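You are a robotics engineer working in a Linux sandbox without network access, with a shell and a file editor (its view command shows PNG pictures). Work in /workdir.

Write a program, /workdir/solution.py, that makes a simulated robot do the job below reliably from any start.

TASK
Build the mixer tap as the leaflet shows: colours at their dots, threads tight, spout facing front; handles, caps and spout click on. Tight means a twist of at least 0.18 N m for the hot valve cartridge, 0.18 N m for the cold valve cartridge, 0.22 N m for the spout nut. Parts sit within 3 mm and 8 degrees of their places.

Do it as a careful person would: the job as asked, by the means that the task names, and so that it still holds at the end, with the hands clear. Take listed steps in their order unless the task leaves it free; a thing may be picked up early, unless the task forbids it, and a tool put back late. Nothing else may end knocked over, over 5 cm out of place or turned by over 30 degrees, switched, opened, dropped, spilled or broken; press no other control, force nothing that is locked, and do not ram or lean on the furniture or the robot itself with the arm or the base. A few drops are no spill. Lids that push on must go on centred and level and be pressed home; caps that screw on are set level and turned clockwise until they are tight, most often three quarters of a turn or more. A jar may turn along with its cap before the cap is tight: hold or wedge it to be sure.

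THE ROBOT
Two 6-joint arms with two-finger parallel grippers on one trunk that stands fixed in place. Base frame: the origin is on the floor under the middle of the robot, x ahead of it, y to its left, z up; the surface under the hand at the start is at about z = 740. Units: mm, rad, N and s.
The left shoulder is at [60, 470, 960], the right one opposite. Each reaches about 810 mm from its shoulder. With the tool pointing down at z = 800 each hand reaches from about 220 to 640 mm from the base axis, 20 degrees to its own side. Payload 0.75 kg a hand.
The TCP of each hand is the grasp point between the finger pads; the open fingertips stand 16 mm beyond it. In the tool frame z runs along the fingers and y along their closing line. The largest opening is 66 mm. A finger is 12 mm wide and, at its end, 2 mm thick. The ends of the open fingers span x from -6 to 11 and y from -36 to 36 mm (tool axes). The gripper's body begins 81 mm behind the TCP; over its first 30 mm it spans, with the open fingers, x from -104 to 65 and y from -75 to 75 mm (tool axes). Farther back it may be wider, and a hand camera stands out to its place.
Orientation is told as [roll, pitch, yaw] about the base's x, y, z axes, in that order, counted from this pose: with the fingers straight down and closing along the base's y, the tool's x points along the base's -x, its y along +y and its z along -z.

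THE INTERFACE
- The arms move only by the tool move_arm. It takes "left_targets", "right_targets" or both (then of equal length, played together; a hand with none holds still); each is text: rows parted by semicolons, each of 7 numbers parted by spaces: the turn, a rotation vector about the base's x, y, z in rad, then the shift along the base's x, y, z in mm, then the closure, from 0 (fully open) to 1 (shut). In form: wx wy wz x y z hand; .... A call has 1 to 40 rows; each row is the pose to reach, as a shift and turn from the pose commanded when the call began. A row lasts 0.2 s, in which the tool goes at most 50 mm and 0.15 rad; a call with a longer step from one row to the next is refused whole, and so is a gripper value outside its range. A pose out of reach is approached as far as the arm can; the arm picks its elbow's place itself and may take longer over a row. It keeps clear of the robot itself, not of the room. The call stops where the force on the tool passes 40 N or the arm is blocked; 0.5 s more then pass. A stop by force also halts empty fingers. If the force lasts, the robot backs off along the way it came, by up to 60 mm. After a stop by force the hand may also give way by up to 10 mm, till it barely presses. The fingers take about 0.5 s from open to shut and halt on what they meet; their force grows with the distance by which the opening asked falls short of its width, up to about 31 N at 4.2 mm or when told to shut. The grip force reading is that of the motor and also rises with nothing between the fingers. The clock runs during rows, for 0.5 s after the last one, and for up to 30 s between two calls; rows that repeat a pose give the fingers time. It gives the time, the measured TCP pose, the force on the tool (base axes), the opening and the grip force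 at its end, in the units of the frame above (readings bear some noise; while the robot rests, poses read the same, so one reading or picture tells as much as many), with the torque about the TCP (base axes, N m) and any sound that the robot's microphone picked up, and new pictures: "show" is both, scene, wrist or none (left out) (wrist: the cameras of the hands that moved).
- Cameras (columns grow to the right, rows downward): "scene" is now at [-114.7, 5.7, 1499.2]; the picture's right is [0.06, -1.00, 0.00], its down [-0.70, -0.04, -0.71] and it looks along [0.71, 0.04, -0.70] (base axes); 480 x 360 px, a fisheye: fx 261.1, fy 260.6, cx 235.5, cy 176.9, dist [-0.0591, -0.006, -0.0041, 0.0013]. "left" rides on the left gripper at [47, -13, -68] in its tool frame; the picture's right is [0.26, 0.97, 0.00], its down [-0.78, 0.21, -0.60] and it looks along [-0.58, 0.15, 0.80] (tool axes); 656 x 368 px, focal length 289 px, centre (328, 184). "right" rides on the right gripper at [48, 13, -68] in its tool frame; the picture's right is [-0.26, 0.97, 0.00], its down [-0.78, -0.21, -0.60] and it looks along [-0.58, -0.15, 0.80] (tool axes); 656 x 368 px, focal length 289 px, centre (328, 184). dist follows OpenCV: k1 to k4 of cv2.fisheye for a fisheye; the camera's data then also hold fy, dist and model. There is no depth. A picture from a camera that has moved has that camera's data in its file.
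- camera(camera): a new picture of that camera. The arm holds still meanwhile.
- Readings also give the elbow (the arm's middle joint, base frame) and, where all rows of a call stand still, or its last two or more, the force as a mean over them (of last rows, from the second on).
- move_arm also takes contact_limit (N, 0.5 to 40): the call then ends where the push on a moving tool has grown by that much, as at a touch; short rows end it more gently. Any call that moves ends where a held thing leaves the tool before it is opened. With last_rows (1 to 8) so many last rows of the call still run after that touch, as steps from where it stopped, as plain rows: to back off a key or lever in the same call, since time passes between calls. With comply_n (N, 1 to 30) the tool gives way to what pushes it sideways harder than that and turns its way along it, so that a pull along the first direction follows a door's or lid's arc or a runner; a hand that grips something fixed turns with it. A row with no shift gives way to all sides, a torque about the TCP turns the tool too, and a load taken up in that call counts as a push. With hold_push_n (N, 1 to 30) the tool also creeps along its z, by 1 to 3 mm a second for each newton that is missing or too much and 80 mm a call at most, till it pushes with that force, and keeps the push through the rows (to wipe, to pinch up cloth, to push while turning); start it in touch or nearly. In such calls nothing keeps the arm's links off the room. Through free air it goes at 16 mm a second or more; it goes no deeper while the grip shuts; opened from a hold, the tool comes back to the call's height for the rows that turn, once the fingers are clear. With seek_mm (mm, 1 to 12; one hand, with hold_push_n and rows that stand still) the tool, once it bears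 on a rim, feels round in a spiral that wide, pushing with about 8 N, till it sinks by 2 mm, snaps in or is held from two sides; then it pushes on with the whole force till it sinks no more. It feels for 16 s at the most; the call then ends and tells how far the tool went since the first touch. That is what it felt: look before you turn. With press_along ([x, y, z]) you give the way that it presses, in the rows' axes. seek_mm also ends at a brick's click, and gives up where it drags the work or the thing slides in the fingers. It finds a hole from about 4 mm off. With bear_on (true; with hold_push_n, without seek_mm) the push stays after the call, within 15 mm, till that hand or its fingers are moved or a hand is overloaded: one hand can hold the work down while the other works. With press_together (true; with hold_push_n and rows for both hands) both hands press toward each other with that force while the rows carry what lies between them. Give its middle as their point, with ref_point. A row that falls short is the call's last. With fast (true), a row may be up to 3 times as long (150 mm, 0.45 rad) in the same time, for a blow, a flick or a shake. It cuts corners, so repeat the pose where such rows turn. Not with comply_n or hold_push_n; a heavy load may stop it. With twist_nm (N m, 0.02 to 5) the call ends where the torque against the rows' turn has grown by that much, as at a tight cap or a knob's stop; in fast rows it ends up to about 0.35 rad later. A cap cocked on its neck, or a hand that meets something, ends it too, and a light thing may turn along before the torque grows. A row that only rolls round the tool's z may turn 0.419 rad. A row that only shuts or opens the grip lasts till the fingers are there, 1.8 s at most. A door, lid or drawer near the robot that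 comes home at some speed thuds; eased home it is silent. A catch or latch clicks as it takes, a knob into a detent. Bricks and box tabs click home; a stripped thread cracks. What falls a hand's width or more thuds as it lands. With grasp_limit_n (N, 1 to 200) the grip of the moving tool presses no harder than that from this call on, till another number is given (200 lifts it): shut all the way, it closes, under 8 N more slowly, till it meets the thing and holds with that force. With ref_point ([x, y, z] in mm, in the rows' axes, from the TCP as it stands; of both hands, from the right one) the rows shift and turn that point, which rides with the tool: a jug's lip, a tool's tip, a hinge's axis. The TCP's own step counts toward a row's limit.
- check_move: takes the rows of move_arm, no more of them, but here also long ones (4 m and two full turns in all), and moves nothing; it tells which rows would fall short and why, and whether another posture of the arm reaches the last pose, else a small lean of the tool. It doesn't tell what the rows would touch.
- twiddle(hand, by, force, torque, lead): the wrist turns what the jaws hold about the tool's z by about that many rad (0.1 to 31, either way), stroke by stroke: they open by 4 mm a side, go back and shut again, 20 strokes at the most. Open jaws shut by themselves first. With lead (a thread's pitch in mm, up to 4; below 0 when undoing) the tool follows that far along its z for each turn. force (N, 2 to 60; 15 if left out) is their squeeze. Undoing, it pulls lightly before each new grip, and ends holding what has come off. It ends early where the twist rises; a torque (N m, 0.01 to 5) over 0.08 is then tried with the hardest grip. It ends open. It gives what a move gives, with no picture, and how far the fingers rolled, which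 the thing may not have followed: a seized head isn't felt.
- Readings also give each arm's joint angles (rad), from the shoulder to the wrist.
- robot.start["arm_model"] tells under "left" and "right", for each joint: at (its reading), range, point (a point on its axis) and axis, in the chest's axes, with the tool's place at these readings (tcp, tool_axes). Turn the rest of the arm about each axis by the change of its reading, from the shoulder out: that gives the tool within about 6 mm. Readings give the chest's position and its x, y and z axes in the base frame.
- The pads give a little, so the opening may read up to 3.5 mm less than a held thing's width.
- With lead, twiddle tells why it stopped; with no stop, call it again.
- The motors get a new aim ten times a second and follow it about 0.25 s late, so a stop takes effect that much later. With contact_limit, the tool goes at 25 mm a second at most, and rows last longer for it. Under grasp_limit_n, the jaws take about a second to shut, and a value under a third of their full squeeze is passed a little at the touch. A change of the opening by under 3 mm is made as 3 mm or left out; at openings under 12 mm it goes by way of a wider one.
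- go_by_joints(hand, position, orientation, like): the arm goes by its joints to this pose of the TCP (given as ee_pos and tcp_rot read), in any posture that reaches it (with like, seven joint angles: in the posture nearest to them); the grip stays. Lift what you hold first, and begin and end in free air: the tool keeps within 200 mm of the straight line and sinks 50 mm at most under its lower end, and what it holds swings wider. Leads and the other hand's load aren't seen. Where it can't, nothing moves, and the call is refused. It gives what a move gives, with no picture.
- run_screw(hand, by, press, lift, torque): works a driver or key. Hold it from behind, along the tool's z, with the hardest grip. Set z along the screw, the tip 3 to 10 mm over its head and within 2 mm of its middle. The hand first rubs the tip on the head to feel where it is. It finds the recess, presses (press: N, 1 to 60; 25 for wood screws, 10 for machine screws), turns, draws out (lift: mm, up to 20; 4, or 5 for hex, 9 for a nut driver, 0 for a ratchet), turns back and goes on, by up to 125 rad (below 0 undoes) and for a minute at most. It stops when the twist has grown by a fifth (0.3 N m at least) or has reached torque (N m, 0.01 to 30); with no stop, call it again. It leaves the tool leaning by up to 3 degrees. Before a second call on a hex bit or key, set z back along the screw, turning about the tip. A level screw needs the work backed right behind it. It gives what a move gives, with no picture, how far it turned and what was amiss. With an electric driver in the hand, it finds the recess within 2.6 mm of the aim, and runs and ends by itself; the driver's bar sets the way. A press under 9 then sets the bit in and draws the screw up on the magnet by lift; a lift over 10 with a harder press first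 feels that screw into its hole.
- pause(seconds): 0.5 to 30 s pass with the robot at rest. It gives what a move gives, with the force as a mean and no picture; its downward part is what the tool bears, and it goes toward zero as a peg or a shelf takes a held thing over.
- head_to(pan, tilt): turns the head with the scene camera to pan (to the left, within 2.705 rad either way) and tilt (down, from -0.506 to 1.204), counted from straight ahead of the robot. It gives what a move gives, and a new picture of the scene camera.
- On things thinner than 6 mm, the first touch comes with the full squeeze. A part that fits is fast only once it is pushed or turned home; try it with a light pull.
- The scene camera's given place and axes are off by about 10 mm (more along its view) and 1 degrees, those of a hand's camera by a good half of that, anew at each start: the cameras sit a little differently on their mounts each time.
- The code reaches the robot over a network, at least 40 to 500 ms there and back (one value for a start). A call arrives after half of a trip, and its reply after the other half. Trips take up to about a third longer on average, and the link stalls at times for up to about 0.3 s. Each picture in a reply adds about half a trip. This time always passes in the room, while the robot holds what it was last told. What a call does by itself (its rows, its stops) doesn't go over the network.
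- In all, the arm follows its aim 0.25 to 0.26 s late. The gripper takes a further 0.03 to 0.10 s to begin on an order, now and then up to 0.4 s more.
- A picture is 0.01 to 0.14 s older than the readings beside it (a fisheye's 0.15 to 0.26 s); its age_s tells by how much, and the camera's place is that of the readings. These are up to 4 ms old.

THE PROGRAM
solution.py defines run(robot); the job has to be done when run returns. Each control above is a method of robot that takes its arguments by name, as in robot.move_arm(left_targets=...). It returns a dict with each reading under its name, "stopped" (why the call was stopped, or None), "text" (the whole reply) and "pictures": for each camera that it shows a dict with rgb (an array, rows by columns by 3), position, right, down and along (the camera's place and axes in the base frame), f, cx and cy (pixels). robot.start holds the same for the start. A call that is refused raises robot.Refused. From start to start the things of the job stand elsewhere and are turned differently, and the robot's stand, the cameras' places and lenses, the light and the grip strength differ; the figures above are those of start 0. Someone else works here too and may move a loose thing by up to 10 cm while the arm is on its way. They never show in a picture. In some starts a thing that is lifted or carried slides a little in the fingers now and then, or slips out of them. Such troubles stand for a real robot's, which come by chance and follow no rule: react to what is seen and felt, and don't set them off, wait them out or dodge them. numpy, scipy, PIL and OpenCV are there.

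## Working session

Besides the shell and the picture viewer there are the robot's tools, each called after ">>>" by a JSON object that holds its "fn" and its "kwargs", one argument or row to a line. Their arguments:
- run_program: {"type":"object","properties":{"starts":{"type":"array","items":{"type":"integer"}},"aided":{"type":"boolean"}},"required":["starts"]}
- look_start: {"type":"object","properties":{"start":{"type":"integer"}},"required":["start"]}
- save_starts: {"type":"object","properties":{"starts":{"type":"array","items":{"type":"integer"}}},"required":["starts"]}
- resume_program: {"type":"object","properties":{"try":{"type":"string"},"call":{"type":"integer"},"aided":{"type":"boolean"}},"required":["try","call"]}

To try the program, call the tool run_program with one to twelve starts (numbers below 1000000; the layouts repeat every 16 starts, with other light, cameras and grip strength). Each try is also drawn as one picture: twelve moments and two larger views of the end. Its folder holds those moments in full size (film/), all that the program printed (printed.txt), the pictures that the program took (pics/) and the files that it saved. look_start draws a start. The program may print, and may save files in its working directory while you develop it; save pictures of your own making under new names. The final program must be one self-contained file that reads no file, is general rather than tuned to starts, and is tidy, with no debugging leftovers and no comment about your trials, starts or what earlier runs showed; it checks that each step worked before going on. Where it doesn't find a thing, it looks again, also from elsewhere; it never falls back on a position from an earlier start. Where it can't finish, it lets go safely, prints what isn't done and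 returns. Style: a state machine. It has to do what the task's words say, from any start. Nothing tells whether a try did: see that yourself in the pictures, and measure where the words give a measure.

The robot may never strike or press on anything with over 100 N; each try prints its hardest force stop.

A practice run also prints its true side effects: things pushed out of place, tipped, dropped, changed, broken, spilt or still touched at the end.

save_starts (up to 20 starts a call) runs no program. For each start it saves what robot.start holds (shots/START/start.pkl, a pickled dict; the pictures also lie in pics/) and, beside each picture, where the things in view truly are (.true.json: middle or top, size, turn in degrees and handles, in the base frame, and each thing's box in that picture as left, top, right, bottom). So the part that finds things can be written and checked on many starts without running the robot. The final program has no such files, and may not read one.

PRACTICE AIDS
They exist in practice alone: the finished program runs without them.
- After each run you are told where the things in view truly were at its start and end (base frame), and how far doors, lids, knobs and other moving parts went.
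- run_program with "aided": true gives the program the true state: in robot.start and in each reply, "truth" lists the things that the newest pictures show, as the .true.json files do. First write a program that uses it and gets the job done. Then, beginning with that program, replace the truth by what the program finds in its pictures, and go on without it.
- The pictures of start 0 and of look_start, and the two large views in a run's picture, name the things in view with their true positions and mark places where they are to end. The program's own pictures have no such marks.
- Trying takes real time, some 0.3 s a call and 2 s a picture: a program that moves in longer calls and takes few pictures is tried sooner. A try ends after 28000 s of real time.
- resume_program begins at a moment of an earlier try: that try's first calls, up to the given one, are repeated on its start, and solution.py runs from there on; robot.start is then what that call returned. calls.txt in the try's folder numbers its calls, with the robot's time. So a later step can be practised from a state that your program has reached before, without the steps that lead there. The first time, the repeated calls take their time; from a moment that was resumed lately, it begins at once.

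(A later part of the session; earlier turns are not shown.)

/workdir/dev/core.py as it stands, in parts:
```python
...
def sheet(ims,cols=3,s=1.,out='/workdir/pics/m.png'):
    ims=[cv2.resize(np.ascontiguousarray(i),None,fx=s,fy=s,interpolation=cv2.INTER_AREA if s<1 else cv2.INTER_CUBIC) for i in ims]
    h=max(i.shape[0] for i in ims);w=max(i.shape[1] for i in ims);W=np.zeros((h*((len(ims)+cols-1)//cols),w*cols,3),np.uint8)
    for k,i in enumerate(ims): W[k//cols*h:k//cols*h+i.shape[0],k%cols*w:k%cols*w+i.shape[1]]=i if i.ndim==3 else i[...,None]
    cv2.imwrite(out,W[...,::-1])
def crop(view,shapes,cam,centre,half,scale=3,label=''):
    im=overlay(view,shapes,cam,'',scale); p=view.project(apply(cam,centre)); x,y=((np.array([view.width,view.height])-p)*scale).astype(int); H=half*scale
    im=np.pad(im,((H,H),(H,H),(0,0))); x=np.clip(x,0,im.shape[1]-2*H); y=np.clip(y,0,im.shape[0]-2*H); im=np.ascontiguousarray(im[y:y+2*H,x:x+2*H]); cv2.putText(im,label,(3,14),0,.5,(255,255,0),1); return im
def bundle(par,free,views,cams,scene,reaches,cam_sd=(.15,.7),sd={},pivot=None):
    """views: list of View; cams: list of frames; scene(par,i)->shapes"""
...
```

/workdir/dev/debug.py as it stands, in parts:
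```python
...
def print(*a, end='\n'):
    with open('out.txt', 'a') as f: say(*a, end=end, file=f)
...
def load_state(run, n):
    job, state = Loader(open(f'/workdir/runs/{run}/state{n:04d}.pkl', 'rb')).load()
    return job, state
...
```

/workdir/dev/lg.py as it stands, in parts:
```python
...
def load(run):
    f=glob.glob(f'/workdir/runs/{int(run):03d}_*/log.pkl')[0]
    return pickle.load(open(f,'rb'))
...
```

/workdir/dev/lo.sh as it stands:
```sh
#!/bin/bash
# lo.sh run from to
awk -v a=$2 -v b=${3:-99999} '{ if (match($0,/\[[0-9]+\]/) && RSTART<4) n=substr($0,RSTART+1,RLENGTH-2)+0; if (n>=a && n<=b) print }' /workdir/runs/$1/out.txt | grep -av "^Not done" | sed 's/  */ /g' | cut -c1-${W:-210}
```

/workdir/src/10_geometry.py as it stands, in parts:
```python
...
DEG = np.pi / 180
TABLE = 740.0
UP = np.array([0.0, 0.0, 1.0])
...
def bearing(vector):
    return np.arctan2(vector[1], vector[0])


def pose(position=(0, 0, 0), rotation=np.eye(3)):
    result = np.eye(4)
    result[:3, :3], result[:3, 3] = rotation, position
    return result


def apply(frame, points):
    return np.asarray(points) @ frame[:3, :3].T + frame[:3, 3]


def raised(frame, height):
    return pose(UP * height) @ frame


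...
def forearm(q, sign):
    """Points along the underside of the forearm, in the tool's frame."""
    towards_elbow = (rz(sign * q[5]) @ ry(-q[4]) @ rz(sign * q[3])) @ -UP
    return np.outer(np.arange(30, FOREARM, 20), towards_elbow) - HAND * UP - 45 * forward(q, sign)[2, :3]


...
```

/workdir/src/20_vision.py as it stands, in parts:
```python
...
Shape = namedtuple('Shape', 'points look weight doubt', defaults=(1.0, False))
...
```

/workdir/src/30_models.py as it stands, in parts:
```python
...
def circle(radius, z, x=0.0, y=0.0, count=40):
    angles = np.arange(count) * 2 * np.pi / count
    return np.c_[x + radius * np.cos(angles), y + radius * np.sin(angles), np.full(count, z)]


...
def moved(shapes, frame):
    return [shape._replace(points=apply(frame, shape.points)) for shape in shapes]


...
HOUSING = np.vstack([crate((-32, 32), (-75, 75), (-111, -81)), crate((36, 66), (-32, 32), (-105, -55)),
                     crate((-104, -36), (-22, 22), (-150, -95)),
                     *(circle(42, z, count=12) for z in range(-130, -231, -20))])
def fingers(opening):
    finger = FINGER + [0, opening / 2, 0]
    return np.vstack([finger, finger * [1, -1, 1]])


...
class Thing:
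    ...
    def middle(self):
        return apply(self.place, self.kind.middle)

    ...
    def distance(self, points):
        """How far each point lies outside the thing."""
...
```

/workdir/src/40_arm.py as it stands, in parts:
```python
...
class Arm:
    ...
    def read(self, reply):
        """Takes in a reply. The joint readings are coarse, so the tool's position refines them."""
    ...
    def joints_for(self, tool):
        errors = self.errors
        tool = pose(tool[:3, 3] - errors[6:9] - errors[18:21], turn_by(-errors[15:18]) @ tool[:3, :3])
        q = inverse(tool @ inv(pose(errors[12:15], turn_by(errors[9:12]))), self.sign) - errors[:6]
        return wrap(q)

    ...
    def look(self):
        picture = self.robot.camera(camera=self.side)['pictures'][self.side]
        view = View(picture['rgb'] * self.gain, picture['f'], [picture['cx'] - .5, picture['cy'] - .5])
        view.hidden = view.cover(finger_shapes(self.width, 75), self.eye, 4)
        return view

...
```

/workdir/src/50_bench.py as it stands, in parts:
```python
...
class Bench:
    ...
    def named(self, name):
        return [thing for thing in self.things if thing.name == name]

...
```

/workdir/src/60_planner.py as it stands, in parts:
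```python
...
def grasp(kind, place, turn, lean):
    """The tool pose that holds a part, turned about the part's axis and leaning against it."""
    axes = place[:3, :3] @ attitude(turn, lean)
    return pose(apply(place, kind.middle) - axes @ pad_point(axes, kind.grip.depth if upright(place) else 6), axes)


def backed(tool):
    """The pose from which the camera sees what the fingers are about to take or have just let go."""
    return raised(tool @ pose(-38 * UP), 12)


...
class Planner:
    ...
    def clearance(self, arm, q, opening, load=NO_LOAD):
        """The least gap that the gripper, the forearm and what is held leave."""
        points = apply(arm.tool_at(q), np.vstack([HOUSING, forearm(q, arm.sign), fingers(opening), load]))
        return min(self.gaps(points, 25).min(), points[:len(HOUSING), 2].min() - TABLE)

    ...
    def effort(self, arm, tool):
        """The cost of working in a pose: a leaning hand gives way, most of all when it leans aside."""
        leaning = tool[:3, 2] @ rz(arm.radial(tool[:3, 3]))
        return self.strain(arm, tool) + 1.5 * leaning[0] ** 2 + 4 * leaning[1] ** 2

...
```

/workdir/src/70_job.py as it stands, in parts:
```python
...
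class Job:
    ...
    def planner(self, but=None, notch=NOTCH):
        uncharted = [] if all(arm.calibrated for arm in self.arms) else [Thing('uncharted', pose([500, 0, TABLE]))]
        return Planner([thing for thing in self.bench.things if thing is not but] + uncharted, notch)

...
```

```bash
cd /workdir; dev/lo.sh 031_start4 44 | grep -v "see_body 0.[89]\|see_body 1\|see_body 0.00"
```

```text
 [45] come miss [-0.3 -0.16 0.15] ang [ 0.13 0.85 -0.14] lag [0, -10, -7, -4, 1, 4] F [-2, 2, 1] w 43.9
 [47] close lag [1, -22, -5, -6, -5, 9] F [0, -1, -1] w 24.7
 [48] fit see_held fetch 0.47 24 r[ 0.1 -2.7 -0. ] t[-0.2 -0.1 1.6]
[49] t=96 CARRY seal
 [51] fit see_held mind_slide 0.16 8 r[-0. 1.2 0. ] t[-1. -0. 0.7]
 [51] fit sight see_body 0.63 335 r[ 0. 0.2 -0.1] t[-0.6 0.3 -0.4]
[51] t=99 INSERT seal
 [58] come miss [ 0.01 0.23 -0.09] ang [ 0.6 0.26 -0.06] foot [ 0. 0.23 51.81] lag [0, -14, -8, 3, 4, 0] F [1, -1, 0] w 24.7
 [59] steer miss [0.1 0.26 1.85] ang [ 0.64 0.33 -0.05] foot [ 0.09 0.26 50.25] lag [0, -7, -5, 3, -9, 0] F [-4, 3, 1] w 24.7
 [60] steer miss [ 0.67 -0.27 0.83] ang [ 0.58 0.21 -0.12] foot [ 0.67 -0.26 49.23] lag [0, -6, -6, 3, -3, 1] F [-1, 0, 1] w 24.7
[63] t=114 INSPECT seal
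 [64] fit sight see_body 0.70 365 r[-0.1 0. 0.1] t[ 0.4 -0.2 0.2]
 [64] fit inspect g 0.79 42 r[0.6 2.1 0.1] t[-0.3 -0.1 -5.5]
 truth [('valve seal', [604.0, 140.0, 743.0], 0, -167.0)]
[64] t=114 CHOOSE seal
 plan left 1.1 at [607. 139. 744.] pick h-60 l20 put h-40 l20 to [494. 74. 789.] cpu 0.7
[64] t=114 FETCH seal
 [66] fit sight see_body 0.60 64 r[-0.1 0. 0. ] t[ 0.2 -0.3 0.2]
 [66] fit sight see_part 1.00 55 r[-0. 0. 0.] t[ 0.3 0.3 -0.2]
 [73] come miss [ 0.66 -1.07 1.27] ang [-0.34 -0.19 -0.31] lag [0, -11, -8, -2, 1, 7] F [4, -3, 0] w 43.7
 [75] close lag [0, -30, -7, 2, -1, 0] F [4, -2, -1] w 25.7
 [76] fit see_held fetch 0.78 42 r[ 0.1 -3.8 -0. ] t[-1.8 0. 3.4]
[77] t=132 CARRY seal
 [79] fit see_held mind_slide 0.17 9 r[0. 2.4 0. ] t[ 0.2 0.1 -0.8]
[79] t=134 INSERT seal
 [85] come miss [-0.02 0.37 -1.49] ang [ 0.19 -0.31 0.05] foot [-0.02 0.37 50.41] lag [0, -16, -6, 4, -6, -2] F [-5, 3, 0] w 25.2
 [86] steer miss [ 0.87 -0.78 2.37] ang [-0.07 -0.57 0.03] foot [ 0.88 -0.77 50.77] lag [0, -7, -6, 3, -2, 0] F [-2, 4, 2] w 25.2
 [87] steer miss [ 0.9 -0.35 1.2 ] ang [ 0.01 -0.5 0.06] foot [ 0.9 -0.34 49.6 ] lag [1, -6, -6, 0, 5, 3] F [0, -1, 2] w 25.2
[90] t=148 INSPECT seal
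 [91] fit inspect g 0.55 32 r[-0.2 0. 0.2] t[-0.5 0.3 -1. ]
 truth [('valve seal', [605.0, 139.0, 743.0], 0, -165.0)]
[91] t=148 CHOOSE red cartridge
 plan left 7.3 at [411. 83. 753.] pick h-77 l28 put h130 l-60 to [495. 226. 783.] cpu 2.5
[91] t=148 FETCH red cartridge
 [93] fit sight see_part 0.00 0 r[0. 0. 0.] t[0. 0. 0.]
FETCH: the red cartridge is not where it was
[93] t=154 RECOVER red cartridge
[96] t=159 SURVEY red cartridge
 [100] fit sight see_part 0.00 0 r[0. 0. 0.] t[0. 0. 0.]
 [100] found [] 0.0
 [102] fit sight see_part 0.89 31 r[ 0. 0. -0.4] t[-0.2 -0.2 -0. ]
 [102] found [('red cartridge', [422.0, 5.0, 753.0])] 0.2
[102] t=178 CHOOSE red cartridge
 plan left 11.7 at [422. 5. 753.] pick h-86 l8 put h-36 l10 to [379. -54. 753.] cpu 11.0
[102] t=178 FETCH red cartridge
 [104] fit sight see_part 0.93 100 r[ 0.4 0. -0.8] t[0.3 0.5 0.3]
 [108] come miss [-0.07 0.21 -0.41] ang [ 0.01 -0.12 0.04] lag [0, -7, -6, 0, -5, 0] F [-2, 3, 3] w 42.0
 [110] close lag [-1, -30, -6, 2, -1, -2] F [2, -2, -1] w 25.7
 [111] fit see_held fetch 0.61 86 r[ 0.1 -1.6 0.4] t[ 0.3 -0.1 -0.3]
[112] t=203 LAY_DOWN red cartridge
 [114] fit see_held mind_slide 0.71 100 r[-0.1 1.4 -0.3] t[-0.1 0. 0.3]
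 [117] come miss [ 0.69 -0.06 0.19] ang [-0.13 0.37 0.07] lag [0, -13, 5, 5, -15, -5] F [-4, 10, 3] w 25.7
[120] t=214 CHOOSE red cartridge
 plan left 2.9 at [360. -40. 753.] pick h-36 l30 put h130 l-60 to [495. 226. 783.] cpu 0.5
[120] t=214 FETCH red cartridge
 [122] fit sight see_part 0.87 97 r[ 0.5 0.8 -1.5] t[-4.3 -4.9 0.3]
[122] t=217 CHOOSE red cartridge
 plan left 2.8 at [356. -45. 753.] pick h-37 l29 put h130 l-60 to [495. 226. 783.] cpu 0.4
[122] t=217 FETCH red cartridge
 [124] fit sight see_part 0.91 103 r[ 0. 0. -0.1] t[0.2 0. 0. ]
 [128] come miss [-0.54 -0.01 -0.22] ang [0.34 0.07 0. ] lag [0, -15, -5, -6, -7, 7] F [-2, 4, 2] w 40.6
 [130] close lag [0, -26, -6, -7, -1, 2] F [0, -2, -1] w 25.4
 [131] fit see_held fetch 0.66 81 r[ 0.1 -0.6 0.3] t[-0.4 -0. 0.5]
[132] t=229 CARRY red cartridge
 [134] fit see_held mind_slide 0.68 84 r[-0.1 2. -0.3] t[ 0.8 -0.1 -0.8]
 [134] fit sight see_body 0.75 259 r[-0.1 0.1 -0.1] t[-0.5 0.2 -0.5]
[134] t=236 INSERT red cartridge
 [141] come miss [ 0.03 0.46 -2.83] ang [-0.1 0.1 -0.43] foot [ 0.03 0.46 49.07] lag [0, -1, -6, 0, 6, 4] F [-1, 0, 2] w 25.4
 [142] steer miss [-0.34 0.66 0.4 ] ang [-0.43 0.18 -0.39] foot [-0.35 0.65 45.47] lag [2, 2, -7, 13, 5, -12] F [-2, 3, 6] w 25.4
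 [143] bear F0 miss [0.28 0.44 3.65] ang [-0.19 -0.28 -0.17] twist 0.14 foot [ 0.27 0.44 45.11] lag [6, 7, -16, 11, -6, -7] F [-20, 14, 18] w 25.4
[146] t=250 SCREW red cartridge
 [151] come miss [-0.15 -0.65 -0.89] ang [-0.28 0.48 -0.26] lag [0, -5, -7, -1, -2, 6] F [-2, 1, 2] w 40.6
 [153] close lag [0, -26, -6, -2, -2, 2] F [-4, 2, 0] w 25.4
 [154] bear F3 miss [-0.61 -0.73 -0.34] ang [-0.07 0.21 0.43] twist 0.09 lag [-1, -4, -8, -4, -1, -9] F [-6, 3, 3] w 25.4
 [155] bear F3 miss [-0.63 -0.5 -0.17] ang [0.01 0.01 0.42] twist 0.11 lag [-1, -2, -12, -1, 3, -11] F [-2, 1, 1] w 25.4
 [156] bear F3 miss [-0.87 -0.18 -0.26] ang [0.08 0.43 0.14] twist 0.03 lag [0, -6, -5, -2, -7, -3] F [-6, 2, 3] w 25.4
 [157] bear F3 miss [-1.06 0.11 -0.2 ] ang [ 0.08 0.09 -0.08] twist 0.02 lag [1, -1, -13, 0, 2, -2] F [-6, 4, 2] w 25.4
 [158] bear F3 miss [-0.67 0.56 -0.36] ang [ 0.02 -0.01 0.27] twist 0.07 lag [3, -1, -2, 0, 5, -7] F [4, -2, 11] w 25.4
 [159] bear F3 miss [-0.58 0.69 -0.11] ang [0.2 0.12 0.35] twist 0.09 lag [2, -3, 3, 2, -4, -9] F [-1, 2, 7] w 25.4
 [160] bear F3 miss [-0.16 1.09 -0.09] ang [0.09 0.02 0.08] twist 0.03 lag [4, -37, 1, 2, -1, -3] F [8, -4, -1] w 25.4
 [161] bear F3 miss [-0.11 1.1 -0.05] ang [-0.08 -0.2 0. ] twist 0.01 lag [4, -34, -4, 1, 3, -1] F [8, -3, -3] w 25.4
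 [162] bear F3 miss [ 0.37 1.06 -0.32] ang [-0.11 -0.11 0.23] twist 0.03 lag [3, -36, -1, 0, 1, -3] F [8, -3, 2] w 25.4
 [168] come miss [-0.42 0.42 -2.44] ang [0.13 0.18 0.26] lag [0, -7, -5, 1, -5, -3] F [-4, 3, 2] w 40.6
 [170] close lag [-1, -26, -5, -1, -1, 0] F [-2, 1, -1] w 25.4
 [171] bear F3 miss [-0.12 -0.45 -0.22] ang [-0. -0.09 0.29] twist 0.09 lag [-1, -2, -11, 0, 4, -9] F [-5, 2, 3] w 25.4
 [172] bear F3 miss [-0.23 -0.19 -0.33] ang [ 0.05 -0.12 0.49] twist 0.13 lag [-1, -2, -13, 1, 5, -13] F [-1, 2, 0] w 25.4
 [173] bear F3 miss [-0.4 -0.09 -0.36] ang [ 0.04 -0.09 0.14] twist 0.06 lag [-1, -2, -13, 1, 5, -6] F [-3, 2, 0] w 25.4
 [174] bear F3 miss [-0.55 0.14 -0.08] ang [-0.09 -0.15 0.55] twist 0.12 lag [0, 1, -17, -1, 8, -12] F [-1, 1, 2] w 25.4
 [175] bear F3 miss [-0.67 0.26 -0.22] ang [ 0.05 0.01 -0.18] twist 0.00 lag [2, -1, 0, 1, 3, 0] F [4, -3, 7] w 25.4
 [176] bear F3 miss [-0.41 0.45 -0.4 ] ang [ 0.02 -0.01 0.02] twist 0.02 lag [3, -2, 0, 1, 1, -2] F [1, 0, 8] w 25.4
 [177] bear F3 miss [-0.38 0.34 -0.4 ] ang [0. 0.02 0.19] twist 0.05 lag [3, -2, 1, 0, 0, -5] F [5, -2, 11] w 25.4
 [178] bear F3 miss [-0.21 0.6 -0.04] ang [-0.06 -0.21 -0.07] twist 0.01 lag [3, -35, -3, 0, 6, -1] F [11, -5, 1] w 25.4
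 [179] bear F3 miss [-0.13 0.66 -0.28] ang [-0.01 0.02 0.32] twist 0.06 lag [1, -38, 2, 0, -3, -6] F [3, -1, -3] w 25.4
 [185] come miss [ 0.5 -0.31 -0.08] ang [-0.09 -0.19 -0.1 ] lag [0, -6, -6, -1, -2, 4] F [-3, 2, 2] w 40.6
 [187] close lag [0, -26, -7, 0, -1, 0] F [0, 0, 1] w 25.4
 [188] bear F3 miss [ 0.11 -0.3 0.15] ang [0.07 0.04 0.04] twist 0.04 lag [-1, -4, -7, 0, -1, -4] F [-6, 3, 2] w 25.4
 [189] bear F3 miss [-0.26 -0.27 -0.03] ang [-0.03 -0.08 0.34] twist 0.09 lag [-1, -1, -13, -1, 5, -9] F [-2, 1, 1] w 25.4
 [190] bear F0 miss [-0.27 -0.17 0.33] ang [0.02 0.12 0.25] twist 0.06 lag [0, -8, -12, -1, -1, -6] F [-7, 4, 1] w 25.4
 [191] bear F0 miss [-0.23 0.03 0.09] ang [-0.02 -0.04 0.27] twist 0.07 lag [2, -7, -16, 0, 4, -7] F [-6, 3, 0] w 25.4
 [192] bear F0 miss [-0.38 -0.02 0.39] ang [-0.07 -0.02 0.01] twist 0.02 lag [2, -24, -9, -1, 3, -2] F [0, 0, 0] w 25.4
 [193] bear F0 miss [-0.21 -0. 0.21] ang [-0.11 -0.04 0.08] twist 0.02 lag [3, -24, -9, -1, 1, -2] F [3, -1, 0] w 25.4
 [194] bear F0 miss [-0.36 0.36 0.28] ang [-0.08 0.11 0.2 ] twist 0.03 lag [4, -43, -1, -3, -2, -3] F [6, -4, -1] w 25.4
 [195] bear F0 miss [-0.14 0.4 0.22] ang [-0.04 0.09 0.26] twist 0.05 lag [4, -43, 0, -2, -2, -5] F [5, -3, 0] w 25.4
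 [196] bear F0 miss [-0.15 0.27 0.22] ang [-0.07 -0.05 0.4 ] twist 0.08 lag [1, -42, -2, -1, -2, -8] F [4, -2, -3] w 25.4
 [202] come miss [ 0.48 -0.74 -1.44] ang [-0.24 -0.34 0.03] lag [-1, -8, -6, 2, 1, 1] F [-3, 1, 1] w 40.6
 [204] close lag [0, -26, -5, -2, -4, 2] F [-4, 2, 0] w 25.4
 [205] bear F0 miss [-0.19 -0.6 0.13] ang [0.16 0.19 0.1 ] twist 0.06 lag [-2, -11, -8, 1, -5, -6] F [-8, 3, -1] w 25.4
 [206] bear F0 miss [-0.41 -0.31 0.1 ] ang [0.08 0.12 0.22] twist 0.07 lag [-1, -9, -12, 0, -1, -7] F [-10, 5, 0] w 25.4
 [207] bear F0 miss [-0.44 -0.23 0. ] ang [0.15 0.11 0.24] twist 0.08 lag [-1, -9, -11, 3, -2, -8] F [-7, 5, -1] w 25.4
 [208] bear F0 miss [-0.54 0.04 0.04] ang [0.03 0.06 0.48] twist 0.11 lag [0, -7, -15, 0, 1, -11] F [-4, 3, 0] w 25.4
 [209] bear F0 miss [-0.7 0.21 0.1 ] ang [0.13 0.14 0.21] twist 0.07 lag [2, -26, -7, 1, -1, -7] F [0, 1, 0] w 25.4
 [210] bear F0 miss [-0.35 0.61 0.02] ang [0.07 0.1 0.22] twist 0.05 lag [3, -26, -7, 0, -3, -5] F [0, 0, 0] w 25.4
 [211] bear F0 miss [-0.3 0.72 -0.13] ang [ 0.16 0.09 -0.15] twist 0.00 lag [3, -26, 0, 2, -3, 0] F [4, -2, 4] w 25.4
 [212] bear F0 miss [-0.15 0.71 0.05] ang [ 0.01 -0.02 0.49] twist 0.10 lag [3, -42, -2, 0, 1, -10] F [3, -2, -4] w 25.4
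 [213] bear F0 miss [0.22 0.8 0.13] ang [ 0.09 -0.09 0.44] twist 0.10 lag [1, -43, -1, 0, -3, -10] F [5, -3, 0] w 25.4
 [219] come miss [-0.49 -0.14 -2.1 ] ang [-0.15 -0.19 -0.09] lag [0, -5, -9, -3, 6, 4] F [-3, 2, 1] w 40.6
 [221] close lag [0, -25, -9, 0, 6, 0] F [5, -2, 4] w 25.4
 [222] bear F0 miss [-0.29 -0.59 0.05] ang [-0.13 0.08 -0.11] twist 0.01 lag [-3, -8, -13, -3, 2, 1] F [-8, 3, 0] w 25.4
 [223] bear F0 miss [-0.38 -0.47 0.17] ang [-0.12 0.17 -0. ] twist 0.00 lag [0, -9, -12, -4, -1, 0] F [-8, 4, 0] w 25.4
 [224] bear F0 miss [-0.46 -0.31 0.23] ang [-0.07 0.16 0.32] twist 0.06 lag [3, -8, -13, -3, -1, -6] F [-6, 5, 0] w 25.4
 [225] bear F0 miss [-0.71 -0.09 -0.04] ang [-0.06 0.09 0.21] twist 0.05 lag [2, -7, -16, -2, 2, -5] F [-6, 3, 0] w 25.4
 [226] bear F0 miss [-0.76 0.33 0.25] ang [-0.03 0.1 0.63] twist 0.12 lag [3, -24, -10, -2, 2, -12] F [0, 1, -1] w 25.4
 [227] bear F0 miss [-0.52 0.31 -0.03] ang [-0.01 0.15 -0. ] twist 0.00 lag [3, -26, -7, -2, -3, 0] F [2, 0, 0] w 25.4
 [228] bear F0 miss [-0.11 0.41 -0.05] ang [0.14 0.07 0.12] twist 0.05 lag [2, -27, 1, 2, -4, -5] F [3, 0, 4] w 25.4
 [229] bear F0 miss [-0.14 0.69 0.16] ang [ 0.01 -0.02 0.32] twist 0.07 lag [3, -42, -2, 0, 0, -7] F [3, -1, -4] w 25.4
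 [230] bear F0 miss [-0.1 0.81 0.09] ang [ 0.02 -0.11 0.47] twist 0.10 lag [1, -41, -4, -1, -1, -10] F [8, -5, 0] w 25.4
 [237] come miss [ 0. -0.23 -1.41] ang [-0.07 -0.37 -0.11] lag [0, -4, -7, -1, 5, 4] F [-2, 1, 2] w 40.6
 [239] close lag [0, -26, -7, 0, 0, 0] F [3, -1, 2] w 25.4
 [240] bear F0 miss [-0.25 -0.3 -0.19] ang [-0.15 -0.14 0.23] twist 0.06 lag [0, -6, -18, -1, 8, -6] F [-5, 2, 0] w 25.4
 [241] bear F0 miss [-0.29 -0.38 0.01] ang [-0.09 0.21 0.01] twist 0.00 lag [0, -10, -11, -4, -2, 0] F [-10, 5, 0] w 25.4
 [242] bear F0 miss [-0.48 -0.19 0.16] ang [-0.07 -0.04 0.19] twist 0.05 lag [0, -6, -17, -1, 4, -5] F [-3, 1, 2] w 25.4
 [243] bear F0 miss [-0.5 -0.03 -0.07] ang [-0.1 0.01 0.17] twist 0.04 lag [3, -7, -17, -2, 4, -4] F [-6, 4, 0] w 25.4
 [244] bear F0 miss [-0.56 -0.01 -0.02] ang [-0.02 -0.1 0.38] twist 0.10 lag [2, -24, -11, 1, 6, -10] F [-1, 2, 0] w 25.4
 [245] bear F0 miss [-0.47 0.45 0.04] ang [-0.04 0.05 0.22] twist 0.04 lag [3, -24, -10, -1, 0, -4] F [0, 1, 0] w 25.4
 [246] bear F0 miss [-0.45 0.45 0.24] ang [0.06 0.12 0.43] twist 0.09 lag [3, -43, 0, 0, -4, -9] F [4, -3, -2] w 25.4
 [247] bear F0 miss [-0.22 0.56 0.11] ang [-0.07 0.02 0.79] twist 0.14 lag [4, -42, -2, -3, 0, -14] F [6, -3, -2] w 25.4
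 [248] bear F0 miss [-0.1 0.77 0.03] ang [-0.1 -0.14 1.36] twist 0.24 lag [1, -41, -5, 0, 2, -24] F [7, -4, 0] w 25.4
 [254] come miss [-0.01 -0.41 0.46] ang [-0.08 -0.08 -0.09] lag [-1, -3, -7, -2, -3, 3] F [-6, 2, 1] w 40.6
 [256] close lag [0, -25, -6, 0, -3, 3] F [-2, 1, 0] w 25.4
 [257] bear F0 miss [1.75 1.39 0.01] ang [-0.26 -0.12 1.59] twist 0.23 lag [5, -8, -14, -3, 6, -23] F [-6, 3, 0] w 25.4
 [258] bear F0 miss [0.72 0.02 0.31] ang [-0.29 -0.12 1.32] twist 0.21 lag [2, -7, -15, -4, 7, -21] F [-3, 2, 1] w 25.4
 [259] bear F0 miss [ 0.18 -0.28 0.03] ang [-0.2 -0.1 1.39] twist 0.24 lag [1, -7, -16, -2, 6, -24] F [-4, 2, 1] w 25.4
 [260] bear F0 miss [-0.47 -0.22 0.47] ang [-0.11 0.09 1.29] twist 0.23 lag [3, -7, -15, -3, 1, -23] F [-5, 4, 0] w 25.7
 [261] bear F0 miss [ 0.09 -0.44 0.46] ang [-0.23 -0.14 1.57] twist 0.28 lag [3, -24, -10, -3, 7, -28] F [4, -2, 0] w 25.7
 [262] bear F0 miss [ 0.25 -0.96 0.62] ang [-0.27 -0.19 1.46] twist 0.26 lag [2, -24, -8, -3, 4, -26] F [1, -1, 0] w 25.4
[265] t=468 INSPECT red cartridge
 [266] fit sight see_body 0.72 299 r[0. 0.2 0. ] t[-0.5 0.4 -0. ]
 [266] fit inspect g 0.92 72 r[-0.2 0.6 -0.7] t[-0.2 0.2 0.2]
 truth [('hot valve cartridge', [490.0, 226.0, 809.0], 0, -105.0), ('cold valve cartridge', [610.0, 436.0, 753.0], 90, 131.0)]
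[266] t=468 CHOOSE blue cartridge
 plan left 6.7 at [610. 440. 753.] pick h132 l10 put h-36 l10 to [379. -54. 753.] cpu 2.6
[266] t=468 FETCH blue cartridge
 [268] fit sight see_part 0.91 94 r[-1.3 -1.2 -2.1] t[ 3.3 -0.6 -0.1]
 [272] come miss [-0.19 0.34 -1.48] ang [0.05 0.41 0.17] lag [0, -10, -6, 1, 3, 0] F [-10, 0, 1] w 40.6
 [274] close lag [0, -30, -2, 0, -5, 0] F [-3, 0, 1] w 25.7
 [275] fit see_held fetch 0.61 86 r[-0. 1.2 -0.2] t[-0.5 -0.3 1.5]
[276] t=488 LAY_DOWN blue cartridge
 [278] fit see_held mind_slide 0.85 119 r[-0.5 5.5 -1.6] t[ 0.8 -0.1 -0.1]
 [285] come miss [ 0.88 -1.78 2.03] ang [-0.14 -0.52 -0.06] lag [0, 11, -6, 0, 9, 4] F [-3, 4, 10] w 25.7
[288] t=508 CHOOSE blue cartridge
 plan left 2.7 at [360. -40. 753.] pick h-36 l30 put h160 l-60 to [494. 74. 783.] cpu 0.5
[288] t=508 FETCH blue cartridge
 [290] fit sight see_part 0.90 102 r[ 0.3 0.5 -1.5] t[ 4.4 -2.7 0.4]
 [294] come miss [-0.13 -0.32 -1.45] ang [ 0.08 -0.19 0.03] lag [0, -15, -7, 1, 5, 1] F [-1, 2, 1] w 40.8
 [296] close lag [-1, -27, -6, 5, 1, -5] F [1, -2, 0] w 25.4
 [297] fit see_held fetch 0.63 78 r[ 0.2 -0.2 0.3] t[-0.2 -0.2 0.4]
[298] t=519 CARRY blue cartridge
 [300] fit see_held mind_slide 0.69 84 r[-0.2 1.5 -0.4] t[ 0.6 -0. -0.8]
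 [300] fit sight see_body 0.56 223 r[-0.1 0.1 -0.1] t[ 0.3 -0.2 0.3]
[300] t=525 INSERT blue cartridge
INSERT: the left hand did not get to its place
[307] t=533 RECOVER blue cartridge
[308] t=535 FINISH blue cartridge
```

```bash
cd /workdir; python3 dev/sh.py 031_start0 60 63 73 81 84 95 --raw --crop 300,200,1000,736 -s .7 -c 3; python3 - <<'E'
import pickle
for r in ('031_start0','031_start4'):
    print([(e['n'],e['d'].get('left_width'),e['d'].get('left_gripper_force')) for e in pickle.load(open(f'/workdir/runs/{r}/log.pkl','rb')) if 44<e['n']<95 and 'left_width' in e['d'] and (e['d']['left_width']<40)])
d=pickle.load(open('/workdir/shots/0/start.pkl','rb')); print([j['range'] for j in d['arm_model']['left']['joints']] if 'joints' in d['arm_model']['left'] else d['arm_model']['left'])
for e in pickle.load(open(f'/workdir/runs/031_start4/log.pkl','rb')):
    if 300<e['n']<308: print(e['n'],e['d']['left_ee_pos'],e['d']['left_joint angles'],e['d']['left_wrist_force'])
E
```

```text
6 (750, 1470, 3)
[(59, 23.8, 0.5), (61, 27.1, 0.0), (62, 27.1, 0.1), (64, 27.1, 0.2), (65, 27.1, 0.0), (66, 27.1, 0.1), (67, 27.1, 0.1), (68, 27.1, 0.0), (69, 27.1, 0.0), (70, 27.1, 0.0), (80, 26.0, 0.3), (82, 25.7, 0.1), (83, 25.7, 0.1), (85, 25.7, 0.1), (86, 25.7, 0.1), (87, 25.7, 0.0), (88, 25.7, 0.1), (89, 25.7, 0.1), (90, 25.7, 0.2), (91, 25.7, 0.1), (92, 25.7, 0.1)]
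[(47, 24.7, 0.7), (49, 24.7, 0.0), (50, 24.7, 0.0), (52, 24.7, 0.1), (53, 24.7, 0.1), (54, 24.7, 0.1), (55, 24.7, 0.0), (56, 24.7, 0.0), (57, 24.7, 0.1), (58, 24.7, 0.0), (59, 24.7, 0.0), (60, 24.7, 0.0), (61, 24.7, 0.0), (75, 25.7, 1.4), (77, 25.2, 0.1), (78, 25.2, 0.1), (80, 25.2, 0.1), (81, 25.2, 0.0), (82, 25.2, 0.2), (83, 25.2, 0.1), (84, 25.2, 0.0), (85, 25.2, 0.1), (86, 25.2, 0.1), (87, 25.2, 0.1), (88, 25.2, 0.0)]
{'at': [1.04022, 0.14085, 0.0, 1.32052, 0.00209, 1.69297, 1.03847], 'range': [[-3.05433, 3.05433], [-1.81514, 1.22173], [0.0, 0.0], [0.03491, 3.10669], [-3.05433, 3.05433], [-1.8326, 2.19911], [-3.05433, 3.05433]], 'point': [[60.0, 470.0, -48.0], [60.0, 470.0, 0.0], [60.0, 470.0, 0.0], [111.2, 382.8, 288.7], [211.8, 211.3, 310.5], [262.1, 125.6, 321.4], [261.2, 126.6, 216.7]], 'axis': [[0.0, 0.0, -1.0], [0.8625, 0.5061, 0.0], [0.0, 0.0, 0.0], [0.8625, 0.5061, 0.0], [-0.503, 0.8573, -0.1092], [0.8626, 0.5059, -0.0021], [0.0083, -0.01, 0.9999]], 'slides': [False, False, False, False, False, False, False], 'tcp': [260.5, 127.6, 121.7], 'tool_axes': [[-1.0, 0.0012, 0.0075], [0.0013, 1.0, 0.01], [-0.0075, 0.01, -0.9999]]}
301 [478.4, 84.1, 827.0] [0.908, 0.644, 0.0, 1.801, -1.979, 0.525, -0.649] [-1.7, 2.8, 1.6]
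302 [477.7, 86.2, 818.6] [0.908, 0.663, 0.0, 1.799, -1.983, 0.536, -0.635] [-0.8, 1.6, 2.6]
303 [477.4, 86.2, 815.1] [0.909, 0.67, 0.0, 1.799, -1.997, 0.539, -0.618] [-0.7, 1.4, 2.2]
304 [477.6, 86.9, 812.4] [0.909, 0.677, 0.0, 1.799, -2.002, 0.546, -0.616] [-0.7, 1.0, 1.8]
305 [477.6, 87.3, 810.9] [0.909, 0.682, 0.0, 1.799, -2.007, 0.55, -0.614] [-2.6, 3.2, 2.0]
306 [477.5, 86.6, 809.5] [0.909, 0.688, 0.0, 1.799, -2.021, 0.552, -0.593] [-1.4, 3.1, 2.0]
307 [477.8, 86.5, 809.9] [0.909, 0.688, 0.0, 1.799, -2.025, 0.553, -0.588] [0.4, 1.6, 2.3]
```

View /workdir/pics/m.png

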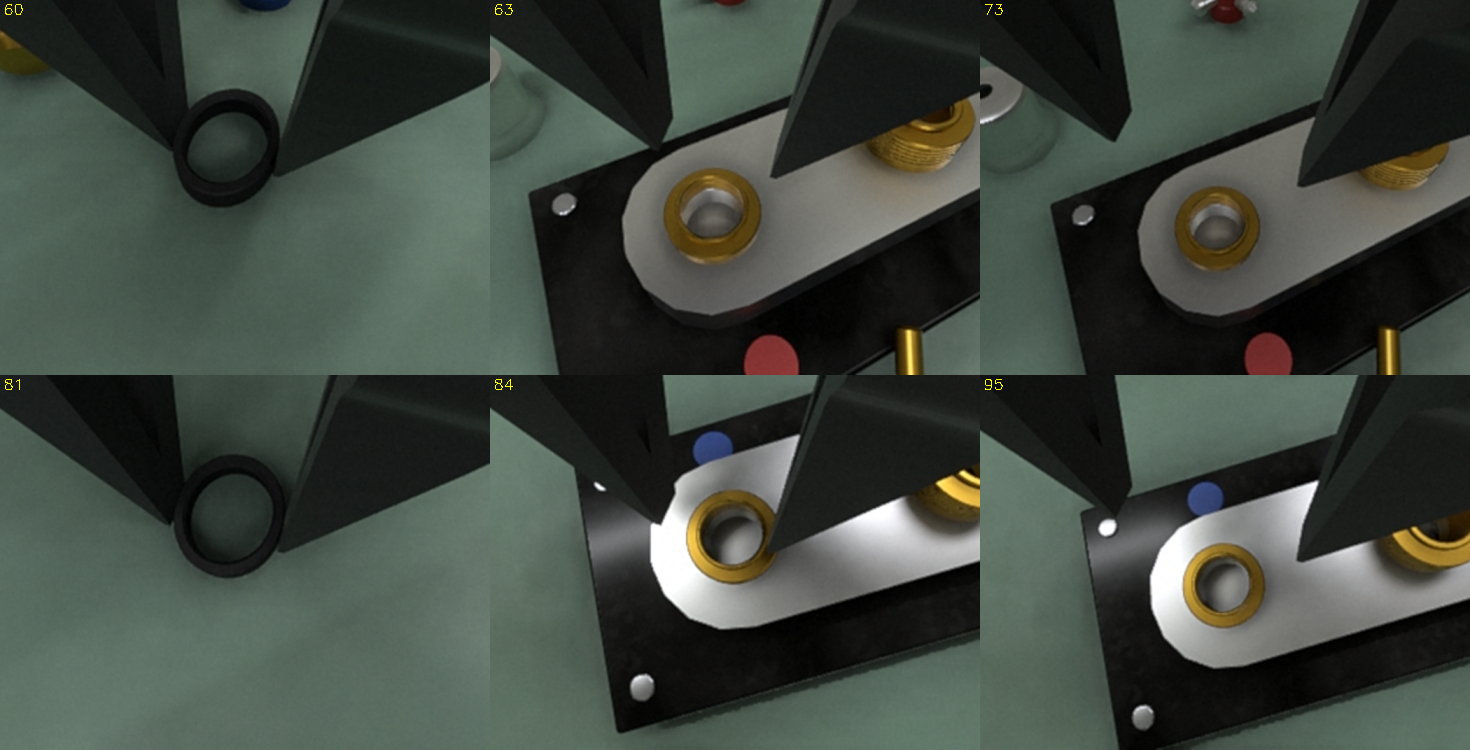

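```bash
cd /workdir; cat >> dev/core.py <<'E'
def states(run): return sorted(int(f[-8:-4]) for f in glob.glob(f'/workdir/runs/{run}/state*.pkl'))
_L={}
def log(run):
    if run not in _L: _L[run]={e['n']:e for e in pickle.load(open(f'/workdir/runs/{run}/log.pkl','rb'))}
    return _L[run]
def view_at(run,n,arm):
    L=log(run); m=max(k for k in L if k<n and 'left_width' in L[k]['d']); arm.read(L[m]['d'])
    class R:
        def camera(s,camera):
            p=dict(L[n]['d']['pictures'][camera]); p['rgb']=cv2.imdecode(p['rgb'],1); return dict(pictures={camera:p})
    arm.robot=R(); return arm.look()
def hl(T):
    z = T[:3, 2]; h = bearing(np.cross(T[:3, 1], UP)); return f'h{h / DEG:.0f} l{np.arcsin(z @ [np.cos(h), np.sin(h), 0]) / DEG:.0f}'
E
cat > dev/t34.py <<'E'
exec(open('/workdir/dev/core.py').read())
job,_=load_state('031_start0',95); t=job.bench.named('red cartridge')[0]; P=job.planner(t); a=job.arms[0]
print(t.middle,bearing(t.place[:,2])/DEG,[(x.name,x.middle.round()) for x in P.things if x.name in('block','leaflet','shroud')])
for lean in range(-80,81,5):
    if abs(lean)<26: continue
    T=grasp(t.kind,t.place,bearing(-t.place[2,:3]*np.sign(lean)),lean*DEG); e=P.effort(a,T); q=a.joints_for(T)
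    bulk=apply(T,np.vstack([HOUSING,forearm(q,a.sign)])); tips=apply(T,fingers(40.5))
    print(lean,hl(T),round(e,1),q,[(x.name,round(x.distance(bulk).min())) for x in P.things if x.distance(bulk).min()<20],[(x.name,round(x.distance(tips).min())) for x in P.things if x.distance(tips).min()<9],round(bulk[:,2].min()-TABLE),[round(P.clearance(a,a.joints_for(raised(backed(T),k)),33)) for k in (0,45,90)])
E
python3 dev/t34.py
cat > dev/t35.py <<'E'
exec(open('/workdir/dev/core.py').read())
ims=[]
for run,n in (('030_start0',58),('030_start13',56),('030_start13',77),('030_start13',80)):
    L=log(run); n=min(k for k in L if k>=n and L[k]['name']=='camera')
    job,st=load_state(run,max(s for s in states(run) if s<n)); a=job.arm; v=view_at(run,n,a); print(n,st,a.side,a.width)
    if not job.held: continue
    H=job.held.place; c=job.held.middle; Hh=pose(H[:3,3],np.c_[np.cross([0,1,0],H[:3,2]),[0,1,0],H[:3,2]])
    def scene(p,i): return moved([Shape(np.vstack([circle(1,z)*[p['a'],p['b'],1]+[p['x'],0,0] for z in (0.2,6.3)]),'dark'),Shape(circle(1,6.46)*[p['ai'],p['bi'],1]+[p['x'],0,0],'light',.01)],Hh)
    par,cams=bundle(dict(a=17,b=8,x=0,ai=13,bi=5),['a','b','x'],[v],[a.eye],scene,(10,8,6,4,3,2,2),cam_sd=(.001,.001),pivot=c)
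    ims.append(crop(v,scene(par,0),cams[0],c,80,3))
sheet(ims,4,1)
E
python3 dev/t35.py
```

```text
[643.54 398.97 753.24] -52.93062876576702 [('leaflet', array([740., 119., 759.])), ('block', array([552., 383., 760.])), ('shroud', array([602., 264., 766.])), ('shroud', array([ 304., -134.,  766.]))]
-80 h127 l10 inf [ 0.21  1.23  0.48 -0.17  1.51  2.5 ] [] [] 67 [25, 25, 25]
-75 h127 l15 inf [ 0.23  1.24  0.48 -0.23  1.58  2.52] [] [] 61 [25, 25, 25]
-70 h127 l20 inf [ 0.25  1.25  0.48 -0.28  1.64  2.54] [] [] 54 [25, 25, 25]
-65 h127 l25 inf [ 0.26  1.26  0.48 -0.33  1.7   2.55] [] [] 47 [25, 25, 25]
-60 h127 l30 inf [ 0.28  1.27  0.48 -0.38  1.76  2.56] [] [] 40 [23, 25, 25]
-55 h127 l35 inf [ 0.29  1.28  0.48 -0.43  1.82  2.56] [] [] 32 [22, 25, 25]
-50 h127 l40 inf [ 0.31  1.3   0.48 -0.48  1.88  2.56] [('leaflet', 15)] [] 24 [22, 25, 25]
-45 h127 l45 inf [ 0.32  1.31  0.48 -0.53  1.94  2.56] [('leaflet', 9)] [] 17 [22, 25, 25]
-40 h127 l50 inf [ 0.33  1.33  0.48 -0.58  1.99  2.55] [('leaflet', 4)] [] 9 [23, 25, 25]
-35 h127 l55 inf [ 0.34  1.35  0.48 -0.63  2.05  2.54] [('leaflet', -6)] [] 1 [17, 25, 25]
-30 h127 l60 inf [ 0.34  1.37  0.48 -0.69  2.1   2.52] [('leaflet', -10)] [] -7 [10, 25, 25]
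30 h-53 l-60 inf [ 0.35  1.38  0.48 -0.68  2.1  -0.61] [('leaflet', -10)] [] -26 [-5, 22, 25]
35 h-53 l-55 inf [ 0.34  1.36  0.48 -0.63  2.04 -0.6 ] [('leaflet', -10)] [] -13 [0, 25, 25]
40 h-53 l-50 inf [ 0.33  1.34  0.48 -0.58  1.99 -0.59] [('leaflet', -9)] [] 0 [6, 25, 25]
45 h-53 l-45 inf [ 0.32  1.32  0.48 -0.53  1.93 -0.58] [('leaflet', -9)] [] 13 [18, 25, 25]
50 h-53 l-40 inf [ 0.31  1.3   0.48 -0.48  1.88 -0.58] [('leaflet', -10)] [] 26 [23, 25, 25]
55 h-53 l-35 inf [ 0.3   1.29  0.48 -0.43  1.82 -0.58] [('leaflet', -2)] [] 39 [23, 25, 25]
60 h-53 l-30 inf [ 0.28  1.27  0.48 -0.38  1.76 -0.58] [('leaflet', 5)] [] 52 [23, 25, 25]
65 h-53 l-25 inf [ 0.27  1.26  0.48 -0.33  1.7  -0.59] [('leaflet', 12)] [] 64 [25, 25, 25]
70 h-53 l-20 inf [ 0.25  1.25  0.48 -0.28  1.64 -0.6 ] [('leaflet', 19)] [] 76 [25, 25, 25]
75 h-53 l-15 inf [ 0.23  1.24  0.48 -0.22  1.58 -0.61] [] [] 86 [25, 25, 25]
80 h-53 l-10 inf [ 0.21  1.24  0.48 -0.17  1.52 -0.63] [] [] 84 [25, 25, 25]
58 carry left 16.1
a=14.25(0.12) b=7.88(0.25) x=-1.70(0.11)
share [0.93]
56 fetch right 15.9
77 carry left 15.9
a=15.16(0.22) b=7.93(0.13) x=-0.36(0.16)
share [0.73]
92 inspect left 43.9
```

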